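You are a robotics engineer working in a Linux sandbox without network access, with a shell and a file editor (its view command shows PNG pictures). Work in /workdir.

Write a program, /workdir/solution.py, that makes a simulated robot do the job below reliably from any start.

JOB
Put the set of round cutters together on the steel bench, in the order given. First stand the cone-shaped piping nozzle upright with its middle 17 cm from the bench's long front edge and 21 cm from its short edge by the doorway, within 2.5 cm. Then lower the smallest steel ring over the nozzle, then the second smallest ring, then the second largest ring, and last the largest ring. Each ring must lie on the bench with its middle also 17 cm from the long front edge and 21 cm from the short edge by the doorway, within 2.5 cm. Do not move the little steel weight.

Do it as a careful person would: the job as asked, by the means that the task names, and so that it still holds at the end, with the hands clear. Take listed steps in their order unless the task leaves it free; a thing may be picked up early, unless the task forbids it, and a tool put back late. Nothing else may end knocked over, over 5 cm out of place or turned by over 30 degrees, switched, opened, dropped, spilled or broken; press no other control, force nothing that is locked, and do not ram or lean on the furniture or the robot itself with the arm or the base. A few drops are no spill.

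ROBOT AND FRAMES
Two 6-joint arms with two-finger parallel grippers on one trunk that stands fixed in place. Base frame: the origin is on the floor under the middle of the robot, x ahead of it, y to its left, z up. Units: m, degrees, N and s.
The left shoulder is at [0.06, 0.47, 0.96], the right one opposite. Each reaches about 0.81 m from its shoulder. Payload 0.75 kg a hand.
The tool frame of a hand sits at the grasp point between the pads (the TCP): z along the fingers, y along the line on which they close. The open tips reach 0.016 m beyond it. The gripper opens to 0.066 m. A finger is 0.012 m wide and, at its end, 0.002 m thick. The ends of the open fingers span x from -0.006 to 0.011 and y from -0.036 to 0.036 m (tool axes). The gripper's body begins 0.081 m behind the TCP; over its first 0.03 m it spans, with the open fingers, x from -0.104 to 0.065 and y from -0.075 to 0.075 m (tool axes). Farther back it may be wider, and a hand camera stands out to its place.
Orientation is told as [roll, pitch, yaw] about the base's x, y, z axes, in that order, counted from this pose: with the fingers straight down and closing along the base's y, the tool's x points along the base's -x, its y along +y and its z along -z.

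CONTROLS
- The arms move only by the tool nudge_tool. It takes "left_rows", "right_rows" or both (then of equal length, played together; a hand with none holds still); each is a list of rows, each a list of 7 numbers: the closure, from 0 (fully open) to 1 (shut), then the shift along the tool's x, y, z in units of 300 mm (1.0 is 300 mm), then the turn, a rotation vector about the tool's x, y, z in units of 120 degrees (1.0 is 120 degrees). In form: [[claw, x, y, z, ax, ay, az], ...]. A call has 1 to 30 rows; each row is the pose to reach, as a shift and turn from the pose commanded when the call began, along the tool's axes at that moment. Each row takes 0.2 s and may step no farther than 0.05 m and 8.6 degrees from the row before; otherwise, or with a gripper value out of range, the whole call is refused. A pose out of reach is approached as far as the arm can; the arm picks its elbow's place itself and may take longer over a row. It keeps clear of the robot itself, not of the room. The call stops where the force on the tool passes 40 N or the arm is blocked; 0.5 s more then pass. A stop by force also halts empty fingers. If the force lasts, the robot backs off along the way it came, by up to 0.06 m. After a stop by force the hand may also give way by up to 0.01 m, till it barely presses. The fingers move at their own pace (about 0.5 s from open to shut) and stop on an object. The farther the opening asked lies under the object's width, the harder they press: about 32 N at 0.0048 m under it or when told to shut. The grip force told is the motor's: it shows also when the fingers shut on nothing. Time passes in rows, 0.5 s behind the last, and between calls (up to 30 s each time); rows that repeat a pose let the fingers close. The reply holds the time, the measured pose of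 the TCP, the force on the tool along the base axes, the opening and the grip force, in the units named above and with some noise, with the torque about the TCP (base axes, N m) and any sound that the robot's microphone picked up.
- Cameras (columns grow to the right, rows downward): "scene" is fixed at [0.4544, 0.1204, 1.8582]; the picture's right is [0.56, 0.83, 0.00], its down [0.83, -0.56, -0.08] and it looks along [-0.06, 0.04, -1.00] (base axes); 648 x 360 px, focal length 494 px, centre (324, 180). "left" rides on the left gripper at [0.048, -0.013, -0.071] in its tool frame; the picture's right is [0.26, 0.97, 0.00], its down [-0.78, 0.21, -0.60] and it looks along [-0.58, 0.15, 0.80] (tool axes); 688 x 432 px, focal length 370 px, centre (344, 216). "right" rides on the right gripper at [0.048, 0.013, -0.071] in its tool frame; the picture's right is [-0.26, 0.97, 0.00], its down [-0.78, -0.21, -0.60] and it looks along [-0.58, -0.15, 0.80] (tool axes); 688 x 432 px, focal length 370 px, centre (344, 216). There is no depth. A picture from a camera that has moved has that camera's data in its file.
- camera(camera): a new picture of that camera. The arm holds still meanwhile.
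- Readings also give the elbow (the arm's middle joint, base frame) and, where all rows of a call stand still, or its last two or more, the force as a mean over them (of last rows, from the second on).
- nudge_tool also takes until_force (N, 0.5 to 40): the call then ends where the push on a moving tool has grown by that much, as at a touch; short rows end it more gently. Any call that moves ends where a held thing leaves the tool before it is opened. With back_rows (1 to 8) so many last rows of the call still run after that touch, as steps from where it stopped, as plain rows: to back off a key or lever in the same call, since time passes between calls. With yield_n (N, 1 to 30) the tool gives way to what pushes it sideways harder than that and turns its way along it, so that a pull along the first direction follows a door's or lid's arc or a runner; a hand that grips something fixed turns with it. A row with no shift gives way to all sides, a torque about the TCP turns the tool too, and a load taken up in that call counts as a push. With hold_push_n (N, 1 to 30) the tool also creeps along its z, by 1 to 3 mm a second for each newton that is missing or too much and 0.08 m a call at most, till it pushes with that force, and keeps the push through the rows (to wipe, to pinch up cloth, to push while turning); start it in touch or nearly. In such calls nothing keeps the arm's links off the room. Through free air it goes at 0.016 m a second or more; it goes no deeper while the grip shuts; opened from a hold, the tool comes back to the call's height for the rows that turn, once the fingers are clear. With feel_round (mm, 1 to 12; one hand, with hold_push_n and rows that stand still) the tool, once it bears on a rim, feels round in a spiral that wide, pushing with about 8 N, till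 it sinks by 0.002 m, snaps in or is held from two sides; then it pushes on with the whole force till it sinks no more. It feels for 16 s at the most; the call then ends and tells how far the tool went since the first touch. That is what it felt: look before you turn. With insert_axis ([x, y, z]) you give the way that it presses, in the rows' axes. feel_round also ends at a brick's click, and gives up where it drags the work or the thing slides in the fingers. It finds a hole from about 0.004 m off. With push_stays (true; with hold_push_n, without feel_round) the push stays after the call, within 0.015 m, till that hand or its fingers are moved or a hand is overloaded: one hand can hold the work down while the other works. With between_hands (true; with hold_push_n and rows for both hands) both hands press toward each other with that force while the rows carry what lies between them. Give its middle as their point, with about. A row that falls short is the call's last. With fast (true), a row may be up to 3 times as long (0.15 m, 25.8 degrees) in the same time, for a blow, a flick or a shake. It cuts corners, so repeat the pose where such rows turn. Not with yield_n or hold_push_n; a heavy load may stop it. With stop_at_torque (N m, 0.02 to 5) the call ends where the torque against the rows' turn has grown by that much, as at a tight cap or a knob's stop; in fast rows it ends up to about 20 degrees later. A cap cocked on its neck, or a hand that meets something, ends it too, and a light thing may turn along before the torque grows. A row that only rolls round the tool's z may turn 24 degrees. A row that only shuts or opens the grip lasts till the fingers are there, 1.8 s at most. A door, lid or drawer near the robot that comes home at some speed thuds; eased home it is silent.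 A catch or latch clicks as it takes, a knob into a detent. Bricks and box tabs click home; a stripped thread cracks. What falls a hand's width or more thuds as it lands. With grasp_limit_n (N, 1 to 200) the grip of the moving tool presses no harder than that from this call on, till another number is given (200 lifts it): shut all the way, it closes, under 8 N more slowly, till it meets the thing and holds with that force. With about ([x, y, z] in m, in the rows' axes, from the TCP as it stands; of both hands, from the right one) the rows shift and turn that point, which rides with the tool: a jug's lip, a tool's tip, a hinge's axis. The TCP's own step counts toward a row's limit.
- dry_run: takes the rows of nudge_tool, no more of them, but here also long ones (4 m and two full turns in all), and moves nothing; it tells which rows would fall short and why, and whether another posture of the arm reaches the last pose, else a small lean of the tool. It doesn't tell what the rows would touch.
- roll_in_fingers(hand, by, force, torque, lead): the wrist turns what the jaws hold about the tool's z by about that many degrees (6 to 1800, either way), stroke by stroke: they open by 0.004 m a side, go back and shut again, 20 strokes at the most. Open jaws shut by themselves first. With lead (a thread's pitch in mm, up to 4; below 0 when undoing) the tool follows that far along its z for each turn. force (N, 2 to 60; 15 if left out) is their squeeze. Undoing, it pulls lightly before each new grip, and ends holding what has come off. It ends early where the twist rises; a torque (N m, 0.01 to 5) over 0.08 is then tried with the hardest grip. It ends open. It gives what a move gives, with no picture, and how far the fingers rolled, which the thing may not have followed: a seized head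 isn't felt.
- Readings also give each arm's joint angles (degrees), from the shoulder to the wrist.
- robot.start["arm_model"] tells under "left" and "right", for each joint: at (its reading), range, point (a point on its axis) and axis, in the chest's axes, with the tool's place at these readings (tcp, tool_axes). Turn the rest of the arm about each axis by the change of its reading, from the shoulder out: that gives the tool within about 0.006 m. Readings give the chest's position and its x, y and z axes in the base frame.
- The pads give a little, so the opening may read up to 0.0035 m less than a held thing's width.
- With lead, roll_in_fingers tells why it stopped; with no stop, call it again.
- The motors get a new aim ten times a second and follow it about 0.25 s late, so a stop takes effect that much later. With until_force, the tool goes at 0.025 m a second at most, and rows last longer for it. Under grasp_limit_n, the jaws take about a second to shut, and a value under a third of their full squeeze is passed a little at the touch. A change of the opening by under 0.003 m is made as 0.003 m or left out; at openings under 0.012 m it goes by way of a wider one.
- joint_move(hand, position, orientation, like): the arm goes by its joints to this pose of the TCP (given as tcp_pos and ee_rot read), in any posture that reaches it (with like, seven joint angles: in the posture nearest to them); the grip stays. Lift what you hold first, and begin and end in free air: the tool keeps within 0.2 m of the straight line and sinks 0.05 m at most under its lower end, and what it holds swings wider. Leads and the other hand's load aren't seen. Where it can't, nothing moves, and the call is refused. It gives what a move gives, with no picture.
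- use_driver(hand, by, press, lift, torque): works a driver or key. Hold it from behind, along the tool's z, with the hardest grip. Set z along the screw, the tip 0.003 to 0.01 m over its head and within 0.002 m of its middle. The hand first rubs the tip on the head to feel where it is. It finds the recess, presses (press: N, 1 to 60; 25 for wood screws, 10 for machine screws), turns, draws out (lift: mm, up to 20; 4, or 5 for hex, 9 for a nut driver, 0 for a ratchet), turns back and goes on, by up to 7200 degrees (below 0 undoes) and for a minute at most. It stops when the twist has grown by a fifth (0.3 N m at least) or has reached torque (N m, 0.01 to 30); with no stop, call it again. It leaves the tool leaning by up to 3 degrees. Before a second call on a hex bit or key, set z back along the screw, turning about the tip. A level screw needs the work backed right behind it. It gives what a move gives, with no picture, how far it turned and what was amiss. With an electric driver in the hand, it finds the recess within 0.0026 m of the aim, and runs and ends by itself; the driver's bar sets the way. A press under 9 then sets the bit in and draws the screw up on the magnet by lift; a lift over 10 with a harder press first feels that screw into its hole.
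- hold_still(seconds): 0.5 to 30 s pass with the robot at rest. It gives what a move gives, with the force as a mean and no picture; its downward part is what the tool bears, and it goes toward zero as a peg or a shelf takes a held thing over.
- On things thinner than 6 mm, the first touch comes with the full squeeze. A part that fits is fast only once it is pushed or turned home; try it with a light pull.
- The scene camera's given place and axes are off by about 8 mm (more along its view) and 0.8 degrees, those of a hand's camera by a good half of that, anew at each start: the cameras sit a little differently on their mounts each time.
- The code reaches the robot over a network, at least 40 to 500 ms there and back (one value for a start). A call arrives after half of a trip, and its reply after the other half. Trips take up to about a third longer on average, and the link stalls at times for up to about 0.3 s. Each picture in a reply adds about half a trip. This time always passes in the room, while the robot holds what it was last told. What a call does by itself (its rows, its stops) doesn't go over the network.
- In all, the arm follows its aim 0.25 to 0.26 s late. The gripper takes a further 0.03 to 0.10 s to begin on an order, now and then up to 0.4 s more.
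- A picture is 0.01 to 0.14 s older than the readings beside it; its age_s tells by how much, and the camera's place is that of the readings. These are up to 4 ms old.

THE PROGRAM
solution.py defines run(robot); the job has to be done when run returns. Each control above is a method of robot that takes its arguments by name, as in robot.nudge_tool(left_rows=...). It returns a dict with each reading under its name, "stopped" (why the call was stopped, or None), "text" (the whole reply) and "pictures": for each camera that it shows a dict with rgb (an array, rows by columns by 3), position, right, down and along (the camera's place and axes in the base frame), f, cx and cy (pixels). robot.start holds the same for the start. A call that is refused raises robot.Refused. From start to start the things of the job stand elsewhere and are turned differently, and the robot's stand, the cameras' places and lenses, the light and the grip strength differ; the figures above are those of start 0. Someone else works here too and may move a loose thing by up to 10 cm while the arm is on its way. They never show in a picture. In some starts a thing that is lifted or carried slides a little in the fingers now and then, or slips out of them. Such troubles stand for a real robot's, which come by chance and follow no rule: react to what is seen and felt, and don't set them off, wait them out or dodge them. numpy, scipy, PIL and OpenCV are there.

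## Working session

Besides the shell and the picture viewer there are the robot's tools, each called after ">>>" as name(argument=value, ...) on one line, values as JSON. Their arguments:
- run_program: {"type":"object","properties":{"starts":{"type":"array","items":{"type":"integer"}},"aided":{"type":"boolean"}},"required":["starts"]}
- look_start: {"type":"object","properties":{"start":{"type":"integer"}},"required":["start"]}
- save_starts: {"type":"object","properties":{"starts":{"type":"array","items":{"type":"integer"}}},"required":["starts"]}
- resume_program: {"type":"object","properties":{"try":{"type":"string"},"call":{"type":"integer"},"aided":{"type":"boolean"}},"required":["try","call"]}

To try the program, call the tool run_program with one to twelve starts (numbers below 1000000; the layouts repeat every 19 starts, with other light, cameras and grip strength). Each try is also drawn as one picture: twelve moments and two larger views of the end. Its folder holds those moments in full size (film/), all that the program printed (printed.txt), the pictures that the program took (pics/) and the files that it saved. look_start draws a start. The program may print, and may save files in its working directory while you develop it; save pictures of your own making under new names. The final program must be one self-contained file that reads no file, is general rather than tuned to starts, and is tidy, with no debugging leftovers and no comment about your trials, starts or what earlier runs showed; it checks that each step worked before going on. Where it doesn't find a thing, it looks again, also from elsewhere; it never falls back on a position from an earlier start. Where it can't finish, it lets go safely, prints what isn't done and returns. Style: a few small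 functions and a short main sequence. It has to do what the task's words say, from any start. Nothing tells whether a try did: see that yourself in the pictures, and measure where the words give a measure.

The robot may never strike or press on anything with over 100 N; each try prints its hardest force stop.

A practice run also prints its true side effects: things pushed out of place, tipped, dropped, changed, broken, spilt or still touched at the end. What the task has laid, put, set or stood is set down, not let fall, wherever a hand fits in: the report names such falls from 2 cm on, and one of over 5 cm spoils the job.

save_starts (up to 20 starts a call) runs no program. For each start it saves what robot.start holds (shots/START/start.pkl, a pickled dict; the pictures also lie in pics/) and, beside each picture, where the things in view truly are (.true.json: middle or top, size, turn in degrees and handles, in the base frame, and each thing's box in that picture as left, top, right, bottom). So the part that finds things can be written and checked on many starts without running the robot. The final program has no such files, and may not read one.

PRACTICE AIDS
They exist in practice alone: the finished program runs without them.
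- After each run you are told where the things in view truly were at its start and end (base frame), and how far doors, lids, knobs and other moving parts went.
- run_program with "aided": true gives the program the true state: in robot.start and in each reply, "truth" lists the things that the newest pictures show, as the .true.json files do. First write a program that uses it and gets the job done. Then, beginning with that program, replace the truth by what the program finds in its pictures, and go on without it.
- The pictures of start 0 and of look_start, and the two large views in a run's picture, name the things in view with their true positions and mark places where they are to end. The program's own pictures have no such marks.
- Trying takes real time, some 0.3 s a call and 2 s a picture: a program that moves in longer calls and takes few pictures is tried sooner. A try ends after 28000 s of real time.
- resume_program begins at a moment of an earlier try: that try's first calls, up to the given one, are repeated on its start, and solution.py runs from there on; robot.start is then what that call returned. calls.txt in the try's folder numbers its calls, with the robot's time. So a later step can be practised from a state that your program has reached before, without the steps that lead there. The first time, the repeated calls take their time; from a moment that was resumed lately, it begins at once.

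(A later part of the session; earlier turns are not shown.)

View /workdir/pics/b.png

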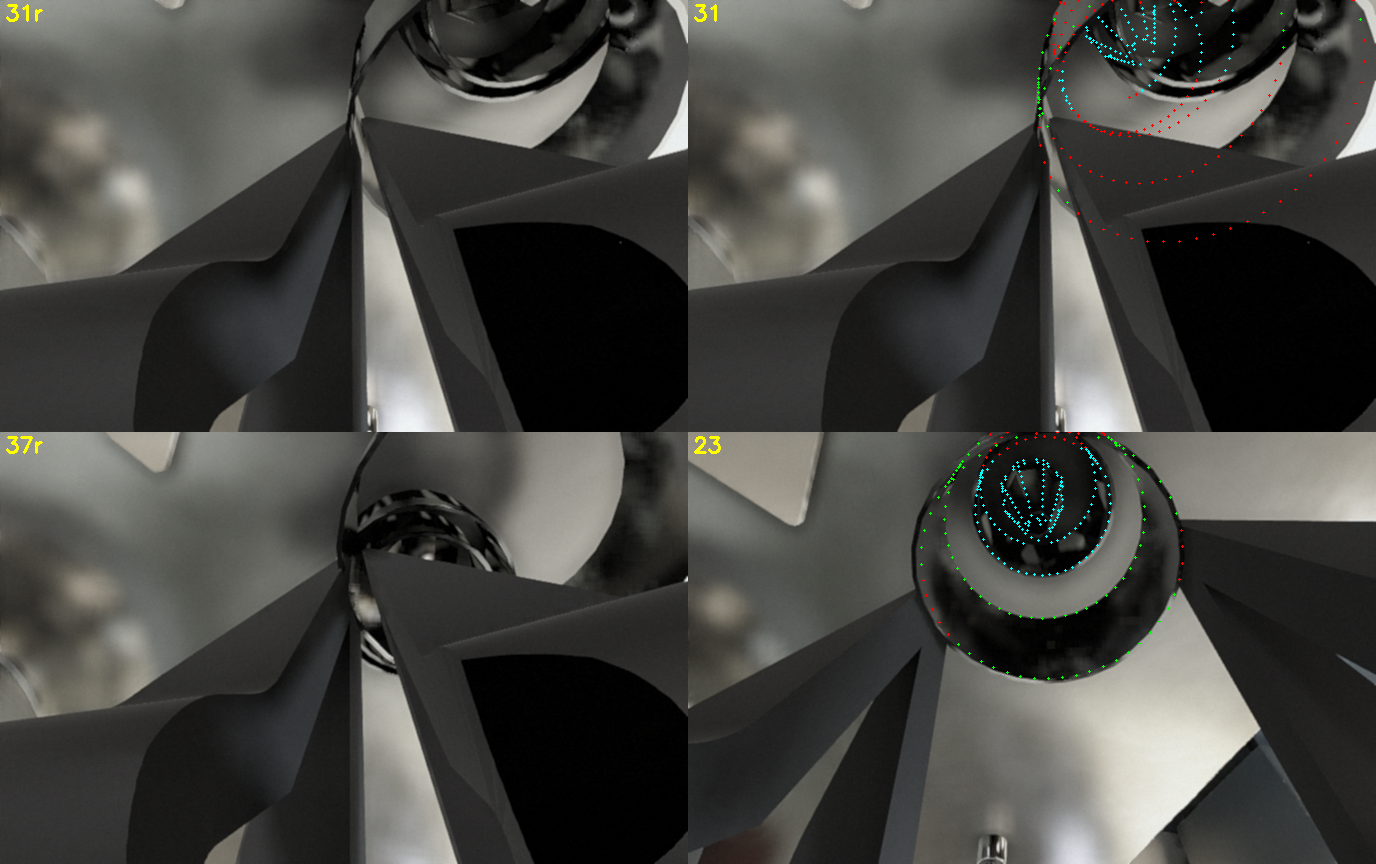

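View /workdir/pics/a.png

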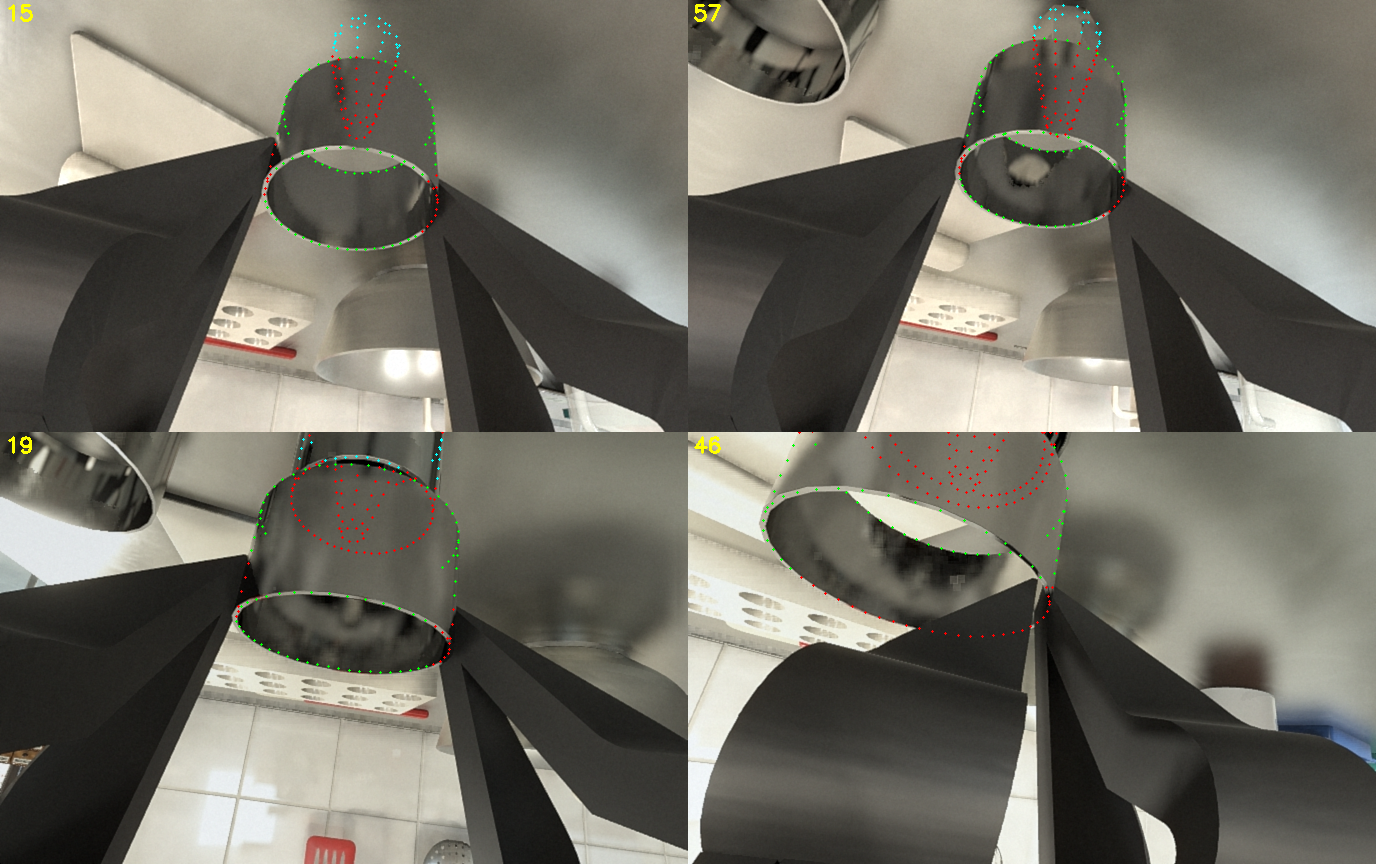

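```bash
cd /workdir && ls -la . src exp && cat mk.sh && cat src/a_head.py src/b_vision.py
```

```text
.:
total 200
drwxr-xr-x 10 agent agent  4096 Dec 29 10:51 .
drwxr-xr-x 22 root  root   4096 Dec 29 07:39 ..
drwxr-xr-x  2 agent agent  4096 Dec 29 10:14 __pycache__
drwxr-xr-x  2 agent agent  4096 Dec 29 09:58 exp
-rw-r--r--  1 agent agent  3187 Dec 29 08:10 fing.py
-rw-r--r--  1 agent agent  1713 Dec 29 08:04 fing2.py
-rw-r--r--  1 agent agent  1392 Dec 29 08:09 fing3.py
-rw-r--r--  1 agent agent   834 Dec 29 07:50 kin.py
-rw-r--r--  1 agent agent  2782 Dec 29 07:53 lib0.py
-rw-r--r--  1 agent agent   444 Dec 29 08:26 m1.py
-rw-r--r--  1 agent agent   836 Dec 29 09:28 m2.py
-rwxr-xr-x  1 agent agent   246 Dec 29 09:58 mk.sh
-rw-r--r--  1 agent agent  1055 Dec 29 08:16 offs.py
drwxr-xr-x  3 agent agent  4096 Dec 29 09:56 old
-rw-r--r--  1 agent agent  1126 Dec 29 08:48 park.py
drwxr-xr-x  2 agent agent  4096 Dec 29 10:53 pics
drwxr-xr-x 33 agent agent  4096 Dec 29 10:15 runs
drwxr-xr-x 62 agent agent  4096 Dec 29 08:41 shots
-rw-r--r--  1 agent agent 51575 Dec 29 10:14 solution.py
drwxr-xr-x  2 agent agent  4096 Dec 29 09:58 src
drwxr-xr-x  3 agent agent  4096 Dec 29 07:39 start0
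-rw-r--r--  1 agent agent  1108 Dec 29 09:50 th.py
-rw-r--r--  1 agent agent   457 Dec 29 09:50 th2.py
-rw-r--r--  1 agent agent   936 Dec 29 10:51 tj.py
-rw-r--r--  1 agent agent   556 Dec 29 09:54 tl.py
-rw-r--r--  1 agent agent  1707 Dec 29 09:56 tp.py
-rw-r--r--  1 agent agent   724 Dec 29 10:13 tprof.py
-rw-r--r--  1 agent agent  3963 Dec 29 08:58 tr.py
-rw-r--r--  1 agent agent 12629 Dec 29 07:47 truth.txt
-rw-r--r--  1 agent agent  1228 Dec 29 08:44 ts.py
-rw-r--r--  1 agent agent  1195 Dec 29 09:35 ts2.out
-rw-r--r--  1 agent agent  1629 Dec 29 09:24 ts2.py
-rw-r--r--  1 agent agent  1916 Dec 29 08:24 tv.py
-rw-r--r--  1 agent agent  2076 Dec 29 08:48 util.py
-rw-r--r--  1 agent agent  1417 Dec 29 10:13 vw.py

exp:
total 24
drwxr-xr-x  2 agent agent 4096 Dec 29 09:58 .
drwxr-xr-x 10 agent agent 4096 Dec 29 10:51 ..
-rw-r--r--  1 agent agent 3560 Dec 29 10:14 debug.py
-rw-r--r--  1 agent agent 3014 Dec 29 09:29 grasp.py
-rw-r--r--  1 agent agent 1435 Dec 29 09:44 hyst.py
-rw-r--r--  1 agent agent  443 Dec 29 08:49 park.py

src:
total 68
drwxr-xr-x  2 agent agent  4096 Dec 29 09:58 .
drwxr-xr-x 10 agent agent  4096 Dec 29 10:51 ..
-rw-r--r--  1 agent agent  1945 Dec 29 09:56 a_head.py
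-rw-r--r--  1 agent agent 13194 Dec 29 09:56 b_vision.py
-rw-r--r--  1 agent agent  9078 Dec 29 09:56 c_arm.py
-rw-r--r--  1 agent agent 10555 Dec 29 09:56 d_scene.py
-rw-r--r--  1 agent agent  4050 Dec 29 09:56 e_plan.py
-rw-r--r--  1 agent agent  9193 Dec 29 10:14 f_job.py
#!/bin/sh
cd /workdir
if [ "$1" = final ]; then cat src/[a-g]_*.py > solution.py; else cat src/[a-g]_*.py exp/debug.py $1 > solution.py; fi
python -m py_compile solution.py && python -c "import runpy; runpy.run_path('solution.py')" && echo built
"""Stand the piping nozzle at its place on the steel bench and nest the four rings over it."""
import cv2
import numpy as np
from scipy import ndimage
from scipy.optimize import linear_sum_assignment
from scipy.spatial.transform import Rotation

BENCH_Z = 0.90
FROM_FRONT, FROM_SIDE = 0.17, 0.21
CELL = 0.002
UP = np.array([0.0, 0.0, 1.0])
TOOL_DOWN = np.diag([-1.0, 1.0, -1.0])


class Trouble(Exception):
    """A step did not go as it should."""


def turn(vector):
    return Rotation.from_rotvec(vector).as_matrix()


def turn_between(start, end):
    return Rotation.from_matrix(end @ start.T).as_rotvec()


def righting(axes):
    """The least turn that stands these axes upright."""
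    return np.cross(axes[:, 2], UP) / np.sinc(np.arccos(np.clip(axes[2, 2], -0.99, 1)) / np.pi)


def box(xs, ys, zs):
    """The corners of a box that is given in mm."""
    return np.array([[x, y, z] for x in xs for y in ys for z in zs]) / 1000


def unit(vectors):
    return vectors / (np.linalg.norm(vectors, axis=-1, keepdims=True) + 1e-12)


def apart(a, b):
    """Level distance between two places."""
    return float(np.linalg.norm(a[:2] - b[:2]))


class Pose:
    """A place and three axes (the matrix's columns)."""

    def __init__(self, place, axes=None):
        self.place = np.array(place, float)
        self.axes = np.eye(3) if axes is None else axes

    def __matmul__(self, other):
        return Pose(self.carry(other.place), self.axes @ other.axes)

    def inverse(self):
        return Pose(-self.axes.T @ self.place, self.axes.T)

    def carry(self, points):
        return self.place + np.asarray(points) @ self.axes.T

    def local(self, points):
        return (points - self.place) @ self.axes

    def moved(self, shift, spin=(0, 0, 0)):
        return Pose(self.place + shift, turn(spin) @ self.axes)

    def gap_to(self, other):
        return np.r_[other.place - self.place, turn_between(self.axes, other.axes)]


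# ---------------------------------------------------------------- shapes

class Shape:
    """A round thing, given as (radius, height) from its foot up, in mm."""

    def __init__(self, name, profile, wall=0.0, facets=0):
        self.name, self.wall, self.facets = name, wall / 1000, facets
        self.radii, self.levels = np.array(profile, float).T / 1000
        self.radius, self.height = self.radii.max(), self.levels[-1]

    def outside(self, points):
        """How far points lie outside the flank."""
        flank = np.interp(points[..., 2], self.levels, self.radii)
        return np.hypot(points[..., 0], points[..., 1]) - flank

    def skin(self, place):
        """Points on the thing as it stands at a place."""
        angles = np.linspace(0, 2 * np.pi, 24, endpoint=False)
        loop = np.c_[np.cos(angles), np.sin(angles), 0 * angles]
        return np.vstack([place + loop * np.interp(z, self.levels, self.radii) + UP * z for z in (0.7 * self.height, self.height)])

    def hides(self, points, eye, own=False):
        """Which points the wall hides from the eye."""
        depth = np.linspace(np.maximum(points[:, 2], 0), self.height, 16).T - points[:, 2:]
        rays = (eye - points) / np.maximum(eye[2] - points[:, 2:], 1e-3)
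        gaps = self.outside(points[:, None] + depth[..., None] * rays[:, None])
        enters, passes = (-0.1 * self.radii[-1] - 0.001, 0) if own else (0.001, -0.0025)
        through = (gaps[:, -1] < passes) & (own | (gaps[:, 0] < passes))
        return (gaps.min(1) < enters) & ~through & (points[:, 2] < self.height - 0.001)

    def outline(self, eye):
        """Points on the edges seen from the eye, their directions and half widths."""
        sides = self.facets or 48
        angles = np.arange(sides) * 2 * np.pi / sides
        corners = np.c_[np.cos(angles), np.sin(angles), np.zeros(sides)]
        loops = [corners * r + UP * z for r, z in zip(self.radii, self.levels)]
        loops[-1] -= corners * self.wall / 2
        parts = []
        for loop in loops:
            count = max(1, round(np.linalg.norm(loop[1] - loop[0]) / 0.004))
            parts.append(segments(loop, np.roll(loop, -1, 0), count, self.wall / 2 * (loop is loops[-1])))
        for low, high in zip(loops, loops[1:]):
            facing = (np.cross(np.roll(low, -1, 0) - low, high - low) * (eye - low)).sum(1) > 0
            before = np.roll(facing, 1)
            drawn = facing | before if self.facets else facing != before
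            count = max(1, round(np.linalg.norm(high[0] - low[0]) / 0.004))
            parts.append(segments(low[drawn], high[drawn], count))
        edges = np.vstack(parts)
        return edges[~self.hides(edges[:, :3], eye, own=True)]


def segments(starts, ends, count, half_width=0.0):
    """Rows of (point, direction, half width) along straight edges."""
    shares = (np.arange(count) + 0.5) / count
    points = (starts[:, None] + shares[:, None] * (ends - starts)[:, None]).reshape(-1, 3)
    return np.c_[points, np.repeat(unit(ends - starts), count, 0), np.full(len(points), half_width)]


class Group:
    """Shapes that stand together, each at its pose in the group's axes."""

    def __init__(self, parts):
        self.parts = parts

    def outline(self, eye):
        rows = []
        for shape, at in self.parts:
            edges = shape.outline(at.local(eye))
            edges[:, :3], edges[:, 3:6] = at.carry(edges[:, :3]), edges[:, 3:6] @ at.axes.T
            for other, there in self.parts:
                if other is not shape:
                    edges = edges[~other.hides(there.local(edges[:, :3]), there.local(eye))]
            rows.append(edges)
        return np.vstack(rows)


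class Fingers:
    """The outline of both fingers in the tool's axes."""
    TIP, HEEL, PALM, BACK_TIP, BACK = np.array(
        [[8.7, 0, 16], [-0.9, 0, 16], [-13.7, 3.4, -20], [8.7, 2.7, 16], [16.25, 17.7, -20]]) / 1000
    SOLID = np.array([[8.7, 0, 16], [-0.9, 0, 16], [8.7, 2.7, 16], [-24, 7, -48], [-24, 27, -48],
                      [20, 7, -36], [20, 24, -36], [32, 7, -42], [32, 27, -42]]) / 1000
    BOXES = [box((-3, 10), (0, 6), (8, 16)), box((-7, 12), (0, 11), (-3, 8)), box((-14, 16), (0, 18), (-20, -3)),
             box((-24, 24), (3, 27), (-40, -20)), box((-24, 32), (7, 27), (-72, -40))]

    def __init__(self, opening):
        self.opening = opening

    def both(self, points):
        return [(points + [0, self.opening / 2, 0]) * [1, side, 1] for side in (1, -1)]

    def outline(self, eye):
        parts = []
        for tip, heel, palm, back_tip, back in self.both(
                np.array([self.TIP, self.HEEL, self.PALM, self.BACK_TIP, self.BACK])):
            parts += [segments(tip[None], heel[None], 6),
                      segments(np.array([heel, back_tip]), np.array([palm, back]), 14)]
        return np.vstack(parts)


NOZZLE = Shape('nozzle', [(12, 0), (12, 5), (4, 42)], wall=1.0, facets=8)
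RINGS = [Shape(f'{size} mm ring', [(size / 2 - 0.2, 0), (size / 2 - 0.2, 30)], wall=1.2) for size in (44, 54, 64, 74)]
WEIGHT = Shape('weight', [(10, 0), (10, 17), (7, 27)])
BOWL = Shape('bowl', [(45, 0), (78, 38), (85, 76)], wall=2.0)
ORDER = [NOZZLE] + RINGS


# ---------------------------------------------------------------- seeing

class View:
    """A picture with its camera, its edges and what hides parts of it."""
    BINS = 12

    def __init__(self, picture, correction=Pose(np.zeros(3))):
        axes = np.array([picture[key] for key in ('right', 'down', 'along')], float).T
        self.camera = correction @ Pose(picture['position'], Rotation.from_matrix(axes).as_matrix())
        self.focal, self.centre = picture['f'], np.array([picture['cx'], picture['cy']]) - 0.5
        self.rgb = picture['rgb']
        grey = np.sqrt(picture['rgb'].astype(np.float32).mean(2) + 4)
        detail = cv2.GaussianBlur(grey, (0, 0), 0.7) - cv2.GaussianBlur(grey, (0, 0), 3)
        slope = np.dstack([cv2.Sobel(detail, -1, 1, 0), cv2.Sobel(detail, -1, 0, 1)])
        self.slope = slope / (5 * np.percentile(np.linalg.norm(slope, axis=2), 30) + 0.1)
        self.clear = np.ones(grey.shape, np.uint8)
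        self.screens, self.spread = [], {}

    def pixels(self, points):
        seen = self.camera.local(points)
        return self.centre + self.focal * seen[..., :2] / np.maximum(seen[..., 2:], 1e-3)

    def block(self, points, margin):
        """Leave out the part of the picture that a convex body covers."""
        hull = cv2.convexHull(np.clip(self.pixels(points), -5000, 5000).astype(np.int32))
        cv2.fillConvexPoly(self.clear, hull, 0)
        cv2.polylines(self.clear, [hull], True, 0, 2 * margin)

    def sample(self, image, pixels):
        return cv2.remap(image, pixels.astype(np.float32), None, cv2.INTER_LINEAR)

    def edges_near(self, reach):
        """Per edge direction, how strong an edge lies within so many pixels."""
        if reach not in self.spread:
            power = (self.slope ** 2).sum(2)
            maps = []
            for angle in np.arange(self.BINS) * np.pi / self.BINS:
                along = (self.slope @ np.float32([np.cos(angle), np.sin(angle)])) ** 2 / (power + 1e-6)
                strength = cv2.GaussianBlur(along ** 4 * power / (power + 1), (0, 0), 1.0)
                disc = cv2.getStructuringElement(cv2.MORPH_ELLIPSE, (2 * reach + 1,) * 2)
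                maps.append(np.where(self.clear, cv2.GaussianBlur(cv2.dilate(strength, disc), (0, 0), 0.3 + reach / 2), 0.3))
            self.spread[reach] = np.pad(np.float32(maps), ((0, 0), (1, 1), (1, 1)), constant_values=0.3)
        return self.spread[reach]

    def trace(self, shape, pose):
        """A shape's edges at a pose: points, pixels, normals, half widths, and which are in sight."""
        edges = shape.outline(pose.local(self.camera.place))
        points, ways = pose.carry(edges[:, :3]), edges[:, 3:6] @ pose.axes.T
        pixels = self.pixels(points)
        normals = unit(self.pixels(points + 1e-4 * ways) - pixels)[:, ::-1] * [1, -1]
        across = np.cross(ways, pose.axes[:, 2]) * edges[:, 6:]
        widths = np.abs(((self.pixels(points + across) - pixels) * normals).sum(1))
        widths = np.where(edges[:, 6] > 0, np.hypot(widths, 1.0), 0)
        visible = self.sample(self.clear, pixels[None])[0] > 0
        visible &= (np.abs(pixels - self.centre) < self.centre - 3).all(1)
        for other, at in self.screens:
            visible &= ~other.hides(at.local(points), at.local(self.camera.place))
        return points, pixels, normals, widths, visible

    def nearest_edges(self, pixels, normals, widths, reach):
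        """For each point, the offset along its normal to the best edge, and that edge's worth."""
        steps = np.arange(-reach, reach + 0.01, 0.25)
        strength = worth = 0
        for side in (-1, 1):
            spots = pixels[:, None] + (steps + side * widths[:, None])[..., None] * normals[:, None]
            slope = self.sample(self.slope, spots)
            along = (slope * normals[:, None]).sum(2) ** 2
            power = (slope ** 2).sum(2) + 1e-9
            strength = strength + (along / power) ** 2 * along ** 0.25
            worth = worth + (along / power) ** 2 * along / (along + 1) / 2
        best = (strength * (1 - 0.35 * (steps / reach) ** 2)).argmax(1)
        return steps[best], worth[np.arange(len(best)), best]


class Sighting:
    """Where a shape was found, the share of it in sight, and how well edges bear it out."""

    def __init__(self, pose, share=0.0, support=0.0, strain=0.0):
        self.pose, self.share, self.support = pose, share, support
        self.score = (support - 0.3) * np.sqrt(share) - 0.004 * strain


def refine(view, shape, pose, guess, doubt, reaches):
    """Pull a shape's outline onto the picture's edges, held to a guess within its doubt."""
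    for reach in reaches:
        points, pixels, normals, widths, visible = view.trace(shape, pose)
        if visible.sum() < 12:
            return Sighting(pose)
        offsets, worth = view.nearest_edges(pixels, normals, widths, reach)
        moves = [np.tile(axis, (len(points), 1)) for axis in np.eye(3)]
        moves += [np.cross(axis, points - pose.place) for axis in np.eye(3)]
        rates = np.array([((view.pixels(points + 1e-5 * move) - pixels) * normals).sum(1) / 1e-5 for move in moves]).T
        step = np.zeros(6)
        for _ in range(4):
            weights = visible * worth / (1 + ((offsets - rates @ step) / (0.3 * reach)) ** 2) / (0.5 + 0.2 * reach) ** 2
            step = np.linalg.solve(rates.T @ (rates * weights[:, None]) + np.diag(doubt ** -2.0),
                                   rates.T @ (weights * offsets) + pose.gap_to(guess) / doubt ** 2)
        pose = pose.moved(step[:3], step[3:])
    support = (worth * np.exp(-(offsets - rates @ step) ** 2 / 2))[visible].mean()
    return Sighting(pose, visible.mean(), support, ((pose.gap_to(guess) / doubt) ** 2).sum())


def rough_scores(view, shape, guess, changes, reach):
    """How well edges fit the shape for each change (shift, turn) of the guess."""
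    points, _, normals, _, visible = view.trace(shape, guess)
    for other, at in view.screens:
        keep = ~other.hides(at.local(points), at.local(view.camera.place))
        points, normals = points[keep], normals[keep]
    every = len(points) // 70 + 1
    arms, normals = points[::every] - guess.place, normals[::every]
    if not len(arms):
        return np.zeros(len(changes))
    bins = np.round(np.arctan2(normals[:, 1], normals[:, 0]) / np.pi * view.BINS).astype(int) % view.BINS
    maps = view.edges_near(reach)
    pixels = view.pixels(guess.place + changes[:, None, :3] + arms @ turn(changes[:, 3:]).transpose(0, 2, 1))
    columns, rows = np.clip(pixels + 1.5, 0, [maps.shape[2] - 1, maps.shape[1] - 1]).astype(int).transpose(2, 0, 1)
    return maps[bins, rows, columns].mean(1)


def find(view, shape, guess, doubt, tries=8):
    """The best sighting of a shape near a guess; doubt is (x, y, z in m, three turns in degrees)."""
    doubt = np.array(doubt) * [1, 1, 1, *np.radians([1, 1, 1])]
    chance = np.random.default_rng(0)
    scale = np.linalg.norm(guess.place - view.camera.place) / view.focal
    changes = chance.normal(size=(int(np.clip(8 * doubt[0] * doubt[1] / scale ** 2, 1500, 20000)), 6)) * doubt * 1.2
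    for reach, keep in ((4, 150), (4, 60), (2, 40)):
        scores = rough_scores(view, shape, guess, changes, reach) - 0.002 * ((changes / doubt) ** 2).sum(1)
        best = changes[np.argsort(-scores)[:keep]]
        jitter = np.minimum(doubt / 2, reach * np.array([scale, scale, 1.5 * scale, 0.007, 0.007, 0.05]))
        changes = np.vstack([best, np.repeat(best, 20, 0) + chance.normal(size=(20 * keep, 6)) * jitter])
    starts = [np.zeros(6)]
    for change in best:
        if len(starts) < tries and all(np.linalg.norm((change - other)[:3]) > 6 * scale for other in starts):
            starts.append(change)
    sightings = [refine(view, shape, guess.moved(start[:3], start[3:]), guess, doubt, (6, 4, 3, 2, 2)) for start in starts]
    best = max(sightings, key=lambda sighting: sighting.score)
    return refine(view, shape, best.pose, guess, doubt, (3, 2, 2, 1.5, 1.5))
```

```bash
cd /workdir && cat src/c_arm.py src/d_scene.py
```

```text
# ---------------------------------------------------------------- the arms

def upright(yaw, tilt):
    """Tool axes with the fingers leaning outward by tilt toward the heading yaw (degrees)."""
    return Rotation.from_euler('xyz', [0, -tilt, yaw], degrees=True).as_matrix() @ TOOL_DOWN


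def between(start, end, pace):
    """Poses from start to end, at most pace and a few degrees apart."""
    gap = start.gap_to(end)
    count = int(np.ceil(max(np.linalg.norm(gap[:3]) / pace, np.linalg.norm(gap[3:]) / (2.8 * pace), 1e-6)))
    return [start.moved(gap[:3] * share, gap[3:] * share) for share in np.arange(1, count + 1) / count]


def aloft(pose):
    """The pose drawn back along the fingers till it is above all that stands on the bench."""
    return pose @ Pose([0, 0, max(0, BENCH_Z + 0.125 - pose.place[2]) / pose.axes[2, 2]])


class Arm:
    """One arm: its model, its readings, and moves that allow for its soft joints."""
    UPPER, FORE, HAND, SPAN = 0.306, 0.300, 0.200, 0.066
    BODY = [box((-22, 22), (-76, 76), (-96, -72)), box((40, 62), (-26, 26), (-92, -71)),
            box((-113, -20), (-24, 24), (-135, -92)), box((-35, 40), (-40, 40), (-200, -96))]
    # Degrees that a joint rests beyond its command after rising and after falling: at no reach, and more per metre.
    RISEN = np.array([[-0.08, -0.3, 0.0, -0.15, -0.1, -0.1], [0, 1.4, 0, 0, 0, 0]])
    FALLEN = np.array([[0.12, 0.15, 0.55, 0.1, 0.25, 0.1], [0, 4.5, 0, 0, 0, 0]])

    def __init__(self, robot, side):
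        self.robot, self.side, self.reading = robot, side, robot.start
        model = robot.start['arm_model'][side]
        chest = Pose(robot.start['chest position'], np.array(robot.start['chest axes']).T)
        self.used = [index for index, axis in enumerate(model['axis']) if any(axis)]
        self.zero = np.array(model['at'])[self.used]
        self.axes = unit(np.array(model['axis'])[self.used] @ chest.axes.T)
        self.pivots = chest.carry(np.array(model['point'])[self.used])
        self.home = chest @ Pose(model['tcp'], Rotation.from_matrix(np.array(model['tool_axes']).T).as_matrix())
        self.shoulder = self.pivots[1]
        self.claw, self.aim = 0.0, None
        # What the pictures tell of the readings' errors: the hand's twist, the camera's seat, the offset from the scene picture.
        self.twist, self.seat, self.offset = Pose(np.zeros(3)), Pose(np.zeros(3)), np.zeros(3)

    def read(self, name):
        return np.array(self.reading[f'{self.side}_{name}'], float)

    @property
    def told(self):
        """The tool's pose as the motors tell it."""
        return Pose(self.read('tcp_pos'), Rotation.from_euler('xyz', self.read('ee_rot'), degrees=True).as_matrix() @ TOOL_DOWN)

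    @property
    def tool(self):
        return self.told @ self.twist

    @property
    def joints(self):
        return self.solve(self.told, self.read('joint angles')[self.used])

    def chain(self, joints):
        """The tool's pose at these joint angles, the joints' places, and the tool's motion per degree of each."""
        link, places, axes = Pose(np.zeros(3)), [], []
        for angle, axis, pivot in zip(np.radians(joints - self.zero), self.axes, self.pivots):
            places.append(link.carry(pivot))
            axes.append(link.axes @ axis)
            spin = turn(axis * angle)
            link = link @ Pose(pivot - spin @ pivot, spin)
        tool = link @ self.home
        return tool, np.array(places), np.radians(np.c_[np.cross(axes, tool.place - places), axes].T)

    def solve(self, pose, joints):
        """Joint angles for a pose, near the given ones."""
        for _ in range(30):
            tool, _, rates = self.chain(joints)
            step = np.linalg.solve(rates.T @ rates + 1e-9 * np.eye(6), rates.T @ tool.gap_to(pose))
            joints = joints + step / max(1, np.abs(step).max() / 12)
            if np.abs(step).max() < 2e-3:
                return joints
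        raise Trouble(f'the {self.side} arm cannot reach that far')

    def ease(self, pose):
        """How far within the arm's stretch and its wrist's bend a pose lies; below 0 it is out of reach."""
        wrist = pose.place - self.HAND * pose.axes[:, 2] - self.shoulder
        far = np.linalg.norm(wrist)
        droop = np.arccos(min(1, (far ** 2 + self.FORE ** 2 - self.UPPER ** 2) / (2 * far * self.FORE)))
        slope = np.arcsin(wrist[2] / far) - droop
        forearm = np.r_[np.cos(slope) * unit(wrist[:2]), np.sin(slope)]
        bend = np.degrees(np.arccos(forearm @ pose.axes[:, 2]))
        return min((0.595 - far) / 0.05, (far - 0.2) / 0.05, (118 - bend) / 15, (bend - 15) / 15)

    def heading(self, place):
        return np.degrees(np.arctan2(*(place - self.shoulder)[1::-1]))

    def send(self, aims):
        """Command a row for each pose."""
        rows = [[self.claw, *(self.aim.local(aim.place) / 0.3).tolist(),
                 *(np.degrees(turn_between(self.aim.axes, aim.axes) @ self.aim.axes) / 120).tolist()] for aim in aims]
        self.reading = self.robot.nudge_tool(**{f'{self.side}_rows': rows})
        self.aim = self.told if self.reading['stopped'] else aims[-1]
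        if self.reading['stopped']:
            raise Trouble(f'the {self.side} arm stopped: {self.reading["stopped"]}')

    def move(self, *poses, pace=0.025):
        """Go straight from pose to pose, leading each joint by what friction holds it back."""
        here, joints, aims = self.told, self.joints, [self.aim]
        lag = joints - self.solve(self.aim, joints)
        for pose in poses:
            for here in between(here, pose @ self.twist.inverse(), pace):
                wanted, reach = self.solve(here, joints), np.array([1, apart(here.place, self.shoulder)])
                risen, fallen = reach @ self.RISEN, reach @ self.FALLEN
                driven = np.abs(wanted - joints) > [0.04, 0.12, 0.06, 0.06, 0.06, 0.1]
                lag[driven] = np.where(wanted > joints, lag.clip(risen - 0.7, risen), lag.clip(fallen, fallen + 0.7))[driven]
                joints[driven] = wanted[driven]
                aims += between(aims[-1], self.chain(joints - lag)[0], 0.048)
            aims += aims[-1:] * 2
        for first in range(1, len(aims), 30):
            self.send(aims[first:first + 30])

    def settle(self, pose, within=0.0015, pace=0.015):
        """Go to a pose and correct till the tool is there."""
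        for _ in range(4):
            self.move(pose, pace=pace)
            miss = np.linalg.norm((pose.place - self.tool.place) * [1, 1, 0.6])
            if miss < within:
                return
        if miss > within + 0.002:
            raise Trouble(f'something is in the way of the {self.side} hand')

    def travel(self, pose):
        """Go to a pose, passing high over the bench."""
        self.move(aloft(self.tool), aloft(pose), pose, pace=0.04)

    def park(self):
        """Go to the side of the robot, clear of the bench and of the scene camera's view."""
        place = self.shoulder * [1, 0.96, 1] + [0.18, 0, 0.13]
        pose = Pose(place, upright(self.heading(place), 0))
        if self.aim is None:
            self.reading = self.robot.joint_move(hand=self.side, position=place.tolist(), orientation=[0, 0, self.heading(place)])
            self.aim = self.told if self.reading['stopped'] else pose
        if np.linalg.norm(self.tool.place - place) > 0.04:
            self.travel(pose)

    def grip(self, opening):
        """Open or shut the fingers on the spot; tells the opening that they came to."""
        self.claw = float(np.clip(1 - opening / self.SPAN, 0, 1))
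        self.send([self.aim] * 4)
        return float(self.read('opening'))

    def links(self):
        """Convex bodies that cover the arm."""
        _, places, _ = self.chain(self.joints)
        cube = box((-45, 45), (-45, 45), (-45, 45))
        limbs = [np.vstack([cube + places[a], cube + places[b]]) for a, b in ((0, 2), (2, 4))]
        return limbs + [self.tool.carry(part) for part in self.BODY + Fingers(self.read('opening')).both(Fingers.SOLID)]

    def calibrate(self, picture):
        """Find how the hand's camera sits, from the open fingers in its picture."""
        seen = find(View(picture), Fingers(self.SPAN), self.told, [0.004, 0.004, 0.005, 0.01, 0.01, 0.01])
        self.seat = seen.pose.inverse() @ self.told

    def look(self):
        """A new picture from the hand, with the fingers left out."""
        view = View(self.robot.camera(camera=self.side)['pictures'][self.side], self.tool @ self.seat @ self.told.inverse())
        for finger in Fingers(self.read('opening')).both(Fingers.SOLID):
            view.block(self.tool.carry(finger), 4)
        return view

    def level_by(self, pose):
        """Correct the hand's twist by a thing that stands level; tells that thing's corrected pose."""
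        in_hand = self.tool.inverse() @ pose
        twist = self.told.inverse() @ self.tool.moved(0, righting(pose.axes))
        if twist.axes.trace() > 1 + 2 * np.cos(np.radians(11)):
            self.twist = twist
        return self.tool @ in_hand


# ---------------------------------------------------------------- the bench from above

def bench_grid(frame, xs, ys):
    return frame.carry(np.dstack([*np.meshgrid(xs, ys, indexing='ij'), np.zeros((len(xs), len(ys)))]))


def peaks(scores, size, count):
    """The cells of the highest local maxima."""
    cells = np.argwhere(scores == ndimage.maximum_filter(scores, size, mode='wrap'))
    return [tuple(cell) for cell in cells[np.argsort(-scores[tuple(cells.T)])[:count]]]


def pattern_of(shape, lean):
    """How a shape shows from above, leaning so many cells per metre of height, as layers and a window."""
    cells = np.dstack(np.mgrid[-32:33, -32:33]) @ [1, 1j] + 1e-6
    slices = [(cells - lean * (level - 0.015), (np.interp(level, shape.levels, shape.radii) - shape.wall / 2) / CELL)
              for level in np.linspace(0, shape.height, 9)]
    gaps = np.array([abs(offsets) - radius for offsets, radius in slices])
    ways = np.array([(offsets / abs(offsets)) ** 2 for offsets, _ in slices])
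    outside, inside = gaps.min(0), 1 / (1 + np.exp(gaps.min(0)))
    if shape in RINGS:
        edges = np.exp(-gaps[-1] ** 2 / 3) * ways[-1] + 0.6 * np.exp(-gaps[0] ** 2 / 3) * ways[0]
        wall, window = (outside < 0) & (gaps.max(0) > 0), outside < 5
        shine, shade = (0.5 - gaps[-1] ** 2 / 1.5) * np.exp(-gaps[-1] ** 2 / 1.5), -0.2 * (wall + inside)
    else:
        edges = 0.6 * np.exp(-outside ** 2 / 3) * np.take_along_axis(ways, gaps.argmin(0)[None], 0)[0]
        wall, window = 2 * inside, outside < 8
        shine, shade = 0 * inside, -0.15 / (1 + np.exp(outside / 2 - 1)) + (0.3 if shape is WEIGHT else -0.1) * inside
    layers = [edges.real, edges.imag, np.maximum(abs(edges), 0.4 * wall) / 2, shine, shade]
    return np.float32(np.dstack(layers) * window[..., None]), np.float32(window)


class Overhead:
    """The scene picture laid flat, as layers: edge directions, edge strength, bright lines and shade."""

    def __init__(self, view):
        self.view, self.grid = view, bench_grid(Pose([0.086, -0.664, BENCH_Z]), np.arange(464) * CELL, np.arange(764) * CELL)
        pixels = view.pixels(self.grid + 0.015 * UP).astype(np.float32)
        grey = np.log(np.float32(view.rgb).mean(2) + 8)
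        grey = cv2.remap(grey, pixels, None, cv2.INTER_CUBIC, borderMode=cv2.BORDER_REPLICATE)
        self.seen = view.sample(view.clear, pixels) > 0
        by_x, by_y = np.gradient(cv2.GaussianBlur(grey, (0, 0), 0.6))
        (xx, xy), yy = np.gradient(by_x), np.gradient(by_y, axis=1)
        edges = (by_x + 1j * by_y) ** 2 + (xx - yy + 2j * xy) * (xx + yy)
        noise = 30 * np.percentile(abs(edges)[self.seen], 30) + 1e-6
        edges /= abs(edges) + noise
        shade = cv2.GaussianBlur(grey, (0, 0), 1) - (cv2.medianBlur(np.uint8(45 * grey), 61) + 0.5) / 45
        layers = [edges.real, edges.imag, abs(edges) / 2, -np.tanh((xx + yy) / np.sqrt(noise)) / 2, 0.4 * np.tanh(10 * shade)]
        self.layers = np.float32(np.dstack(layers) * self.seen[..., None])

    def likeness(self, shape):
        """How much each place looks like the shape standing there."""
        scores = np.zeros(self.seen.shape)
        for row, column in 50 * np.argwhere(self.seen[32:-32, 32:-32].reshape(8, 50, 14, 50).any((1, 3))):
            ray = self.grid[row + 57, column + 57] - self.view.camera.place
            pattern, window = pattern_of(shape, -ray[:2] @ [1, 1j] / ray[2] / CELL)
            tile = self.layers[row:row + 114, column:column + 114]
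            match = sum(cv2.matchTemplate(tile[..., k], pattern[..., k], cv2.TM_CCORR) for k in range(5))
            power = cv2.matchTemplate((tile ** 2).sum(2), window, cv2.TM_CCORR)
            whole = (pattern ** 2).sum(2)
            shown = cv2.matchTemplate(np.float32(self.seen[row:row + 114, column:column + 114]), whole, cv2.TM_CCORR)
            scores[row + 32:row + 82, column + 32:column + 82] = match / np.sqrt((power + 3) * (0.7 * shown + 0.3 * whole.sum()))
        return scores

    def keep(self, cells):
        """Leave out all but these cells."""
        self.seen &= cells
        self.layers *= self.seen[..., None]

    def leave_out(self, shape, place):
        ray = place - self.view.camera.place
        for level in (-0.015, shape.height - 0.015):
            self.keep(np.linalg.norm(self.grid - place + level * (ray / ray[2] - UP), axis=2) > shape.radius + 0.004)

    def clutter(self, spread):
        return cv2.GaussianBlur(2 * self.layers[..., 2], (0, 0), spread / CELL)

    def rings(self, rings):
        """The places of those of the rings that are seen, each on a spot of its own, the surest first."""
        if not rings:
            return {}
        scores = np.array([self.likeness(ring) * self.seen for ring in rings])
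        spots = [np.s_[row - 6:row + 7, column - 6:column + 7] for row, column in peaks(scores.max(0), 35, 6)]
        table = np.array([[score[spot].max(initial=0) for spot in spots] for score in scores])
        pairs = sorted(zip(*linear_sum_assignment(table, maximize=True)), key=lambda pair: -table[pair])
        return {rings[k]: self.grid[spots[at]][peaks(scores[k][spots[at]], 1, 1)[0]] for k, at in pairs if table[k, at] > 0.36}

    def nearest(self, shape, place):
        """Where the shape most likely stands, close to a place."""
        scores = self.likeness(shape) - (np.linalg.norm(self.grid - place, axis=2) / 0.08) ** 2
        return self.grid[np.unravel_index(scores.argmax(), scores.shape)]

    def small_things(self):
        """The places of small lone things, the most like the nozzle first."""
        nozzle, weight = self.likeness(NOZZLE), self.likeness(WEIGHT)
        scores = (np.maximum(nozzle, weight) - np.maximum(self.clutter(0.035) - 0.2, 0)) * self.seen
        cells = [cell for cell in peaks(scores, 21, 5) if scores[cell] > 0.38]
        return [self.grid[cell] for cell in sorted(cells, key=lambda cell: 0.5 * weight[cell] - nozzle[cell] - scores[cell] / 2)]

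    def free_places(self):
        room = ndimage.distance_transform_edt(self.seen & (self.clutter(0.004) < 0.3)) * CELL
        return self.grid[::15, ::15][room[::15, ::15] > 0.045]


def level_slopes(view, grid):
    """The slopes of brightness and of tint along a grid's two directions, and what of the grid is in sight."""
    pixels = view.pixels(grid)
    colours = np.log(view.sample(np.float32(view.rgb), pixels) + 8)
    seen = cv2.erode(view.sample(view.clear, pixels), np.ones((5, 5))) > 0
    slopes = []
    for layer, blur in ((colours.mean(2), 0.6), (colours[..., 0] - colours[..., 2], 1.0)):
        by_x, by_y = np.gradient(cv2.GaussianBlur(layer, (0, 0), blur))
        size = np.hypot(by_x, by_y)
        slopes.append(seen * (by_x + 1j * by_y) / np.hypot(size, 4 * np.percentile(size[seen], 30) + 0.01))
    return np.complex64(np.dstack(slopes)), np.float32(seen)


def first_lines(slopes, seen):
    """For a line from each cell along its row: how surely it is a long edge with no other close inside it."""
    def along(cells):
        return cv2.blur(cells, (130, 1), anchor=(0, 0), borderType=cv2.BORDER_CONSTANT)
    strength = np.abs(cv2.blur(slopes, (15, 1))).max(2)
    crest = strength >= cv2.dilate(strength, np.ones((3, 1)))
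    edge = cv2.dilate(np.clip(4 * strength - 1, 0, 1) * crest, np.ones((3, 1)))
    support = along(edge * seen) / (along(seen) + 0.1)
    sure = np.clip((support - 0.35) / 0.3, 0, 1)
    return sure - np.roll(cv2.dilate(sure, np.ones((50, 1)), anchor=(0, 0)), -4, 0) + support


def corner_at(view, places, yaw):
    """The best corner whose short edge runs at this yaw: near the robot, and with these places on it."""
    frame, steps = Pose(np.median(places, axis=0), turn(UP * np.radians(yaw))), np.arange(-0.45, 0.35, 0.0025)
    grid = bench_grid(frame, steps, steps)
    slopes, seen = level_slopes(view, grid)
    front, side = first_lines(slopes.real, seen), first_lines(slopes.imag.swapaxes(0, 1), seen.T).T
    lines = 0.7 * np.minimum(front, side) + 0.15 * (front + side)
    held = sum(np.outer(steps < x, steps < y) for x, y, _ in frame.local(places))
    scores = lines + 0.2 * held - np.hypot(grid[..., 0], grid[..., 1])
    cell = np.unravel_index(scores.argmax(), scores.shape)
    return scores[cell] * (lines[cell] > 1), yaw, Pose(grid[cell], frame.axes)


def find_corner(view, places):
    """The bench's near corner, with x along the short edge and y along the front edge, or None."""
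    choices = [corner_at(view, places, yaw) for yaw in np.arange(-134, 45, 2)]
    _, yaw, _ = max(choices)
    score, _, corner = max(corner_at(view, places, yaw + change) for change in np.arange(-2, 2.1, 0.5))
    return corner if score > 0 else None


def find_bowl(view, corner):
    """The place of the mixing bowl, or None."""
    guesses = bench_grid(corner, [0.2, 0.45], [0.2, 0.45]).reshape(-1, 3)
    seen = max((find(view, BOWL, Pose(guess), [0.08, 0.08, 0.001, 0.01, 0.01, 0.01], 3) for guess in guesses),
               key=lambda sighting: sighting.score)
    return seen.pose.place if seen.score > 0.1 else None


class Survey:
    """What lies where on the bench, given the things that have been put together."""

    def __init__(self, view, corner, placed):
        top = Overhead(view)
        top.keep((corner.local(top.grid)[..., :2] > 0.008).all(2))
        self.goal = corner.carry([FROM_FRONT, FROM_SIDE, 0])
        self.nest = top.nearest(placed[-1], self.goal) if placed else self.goal
        self.things = [(shape, self.nest) for shape in placed]
        bowl = find_bowl(view, corner)
        self.things += [] if bowl is None else [(BOWL, bowl)]
        for shape, place in self.things:
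            top.leave_out(shape, place)
        self.rings = top.rings([ring for ring in RINGS if ring not in placed])
        for ring, place in self.rings.items():
            top.leave_out(ring, place)
        self.small = top.small_things()
        self.things += list(self.rings.items()) + [(NOZZLE, place) for place in self.small]
        self.free = [place for place in top.free_places() if 0.08 < apart(place, self.goal) < 0.22]

    def places_of(self, shape):
        """Where a shape may be, the likeliest place first."""
        return self.small if shape is NOZZLE else [self.rings[shape]] if shape in self.rings else []

    def obstacles(self, *but):
        """Points on all things, but those at the given places."""
        skins = [shape.skin(place) for shape, place in self.things if all(apart(place, spot) > 0.015 for spot in but)]
        return np.vstack(skins + [np.zeros((1, 3))])
```

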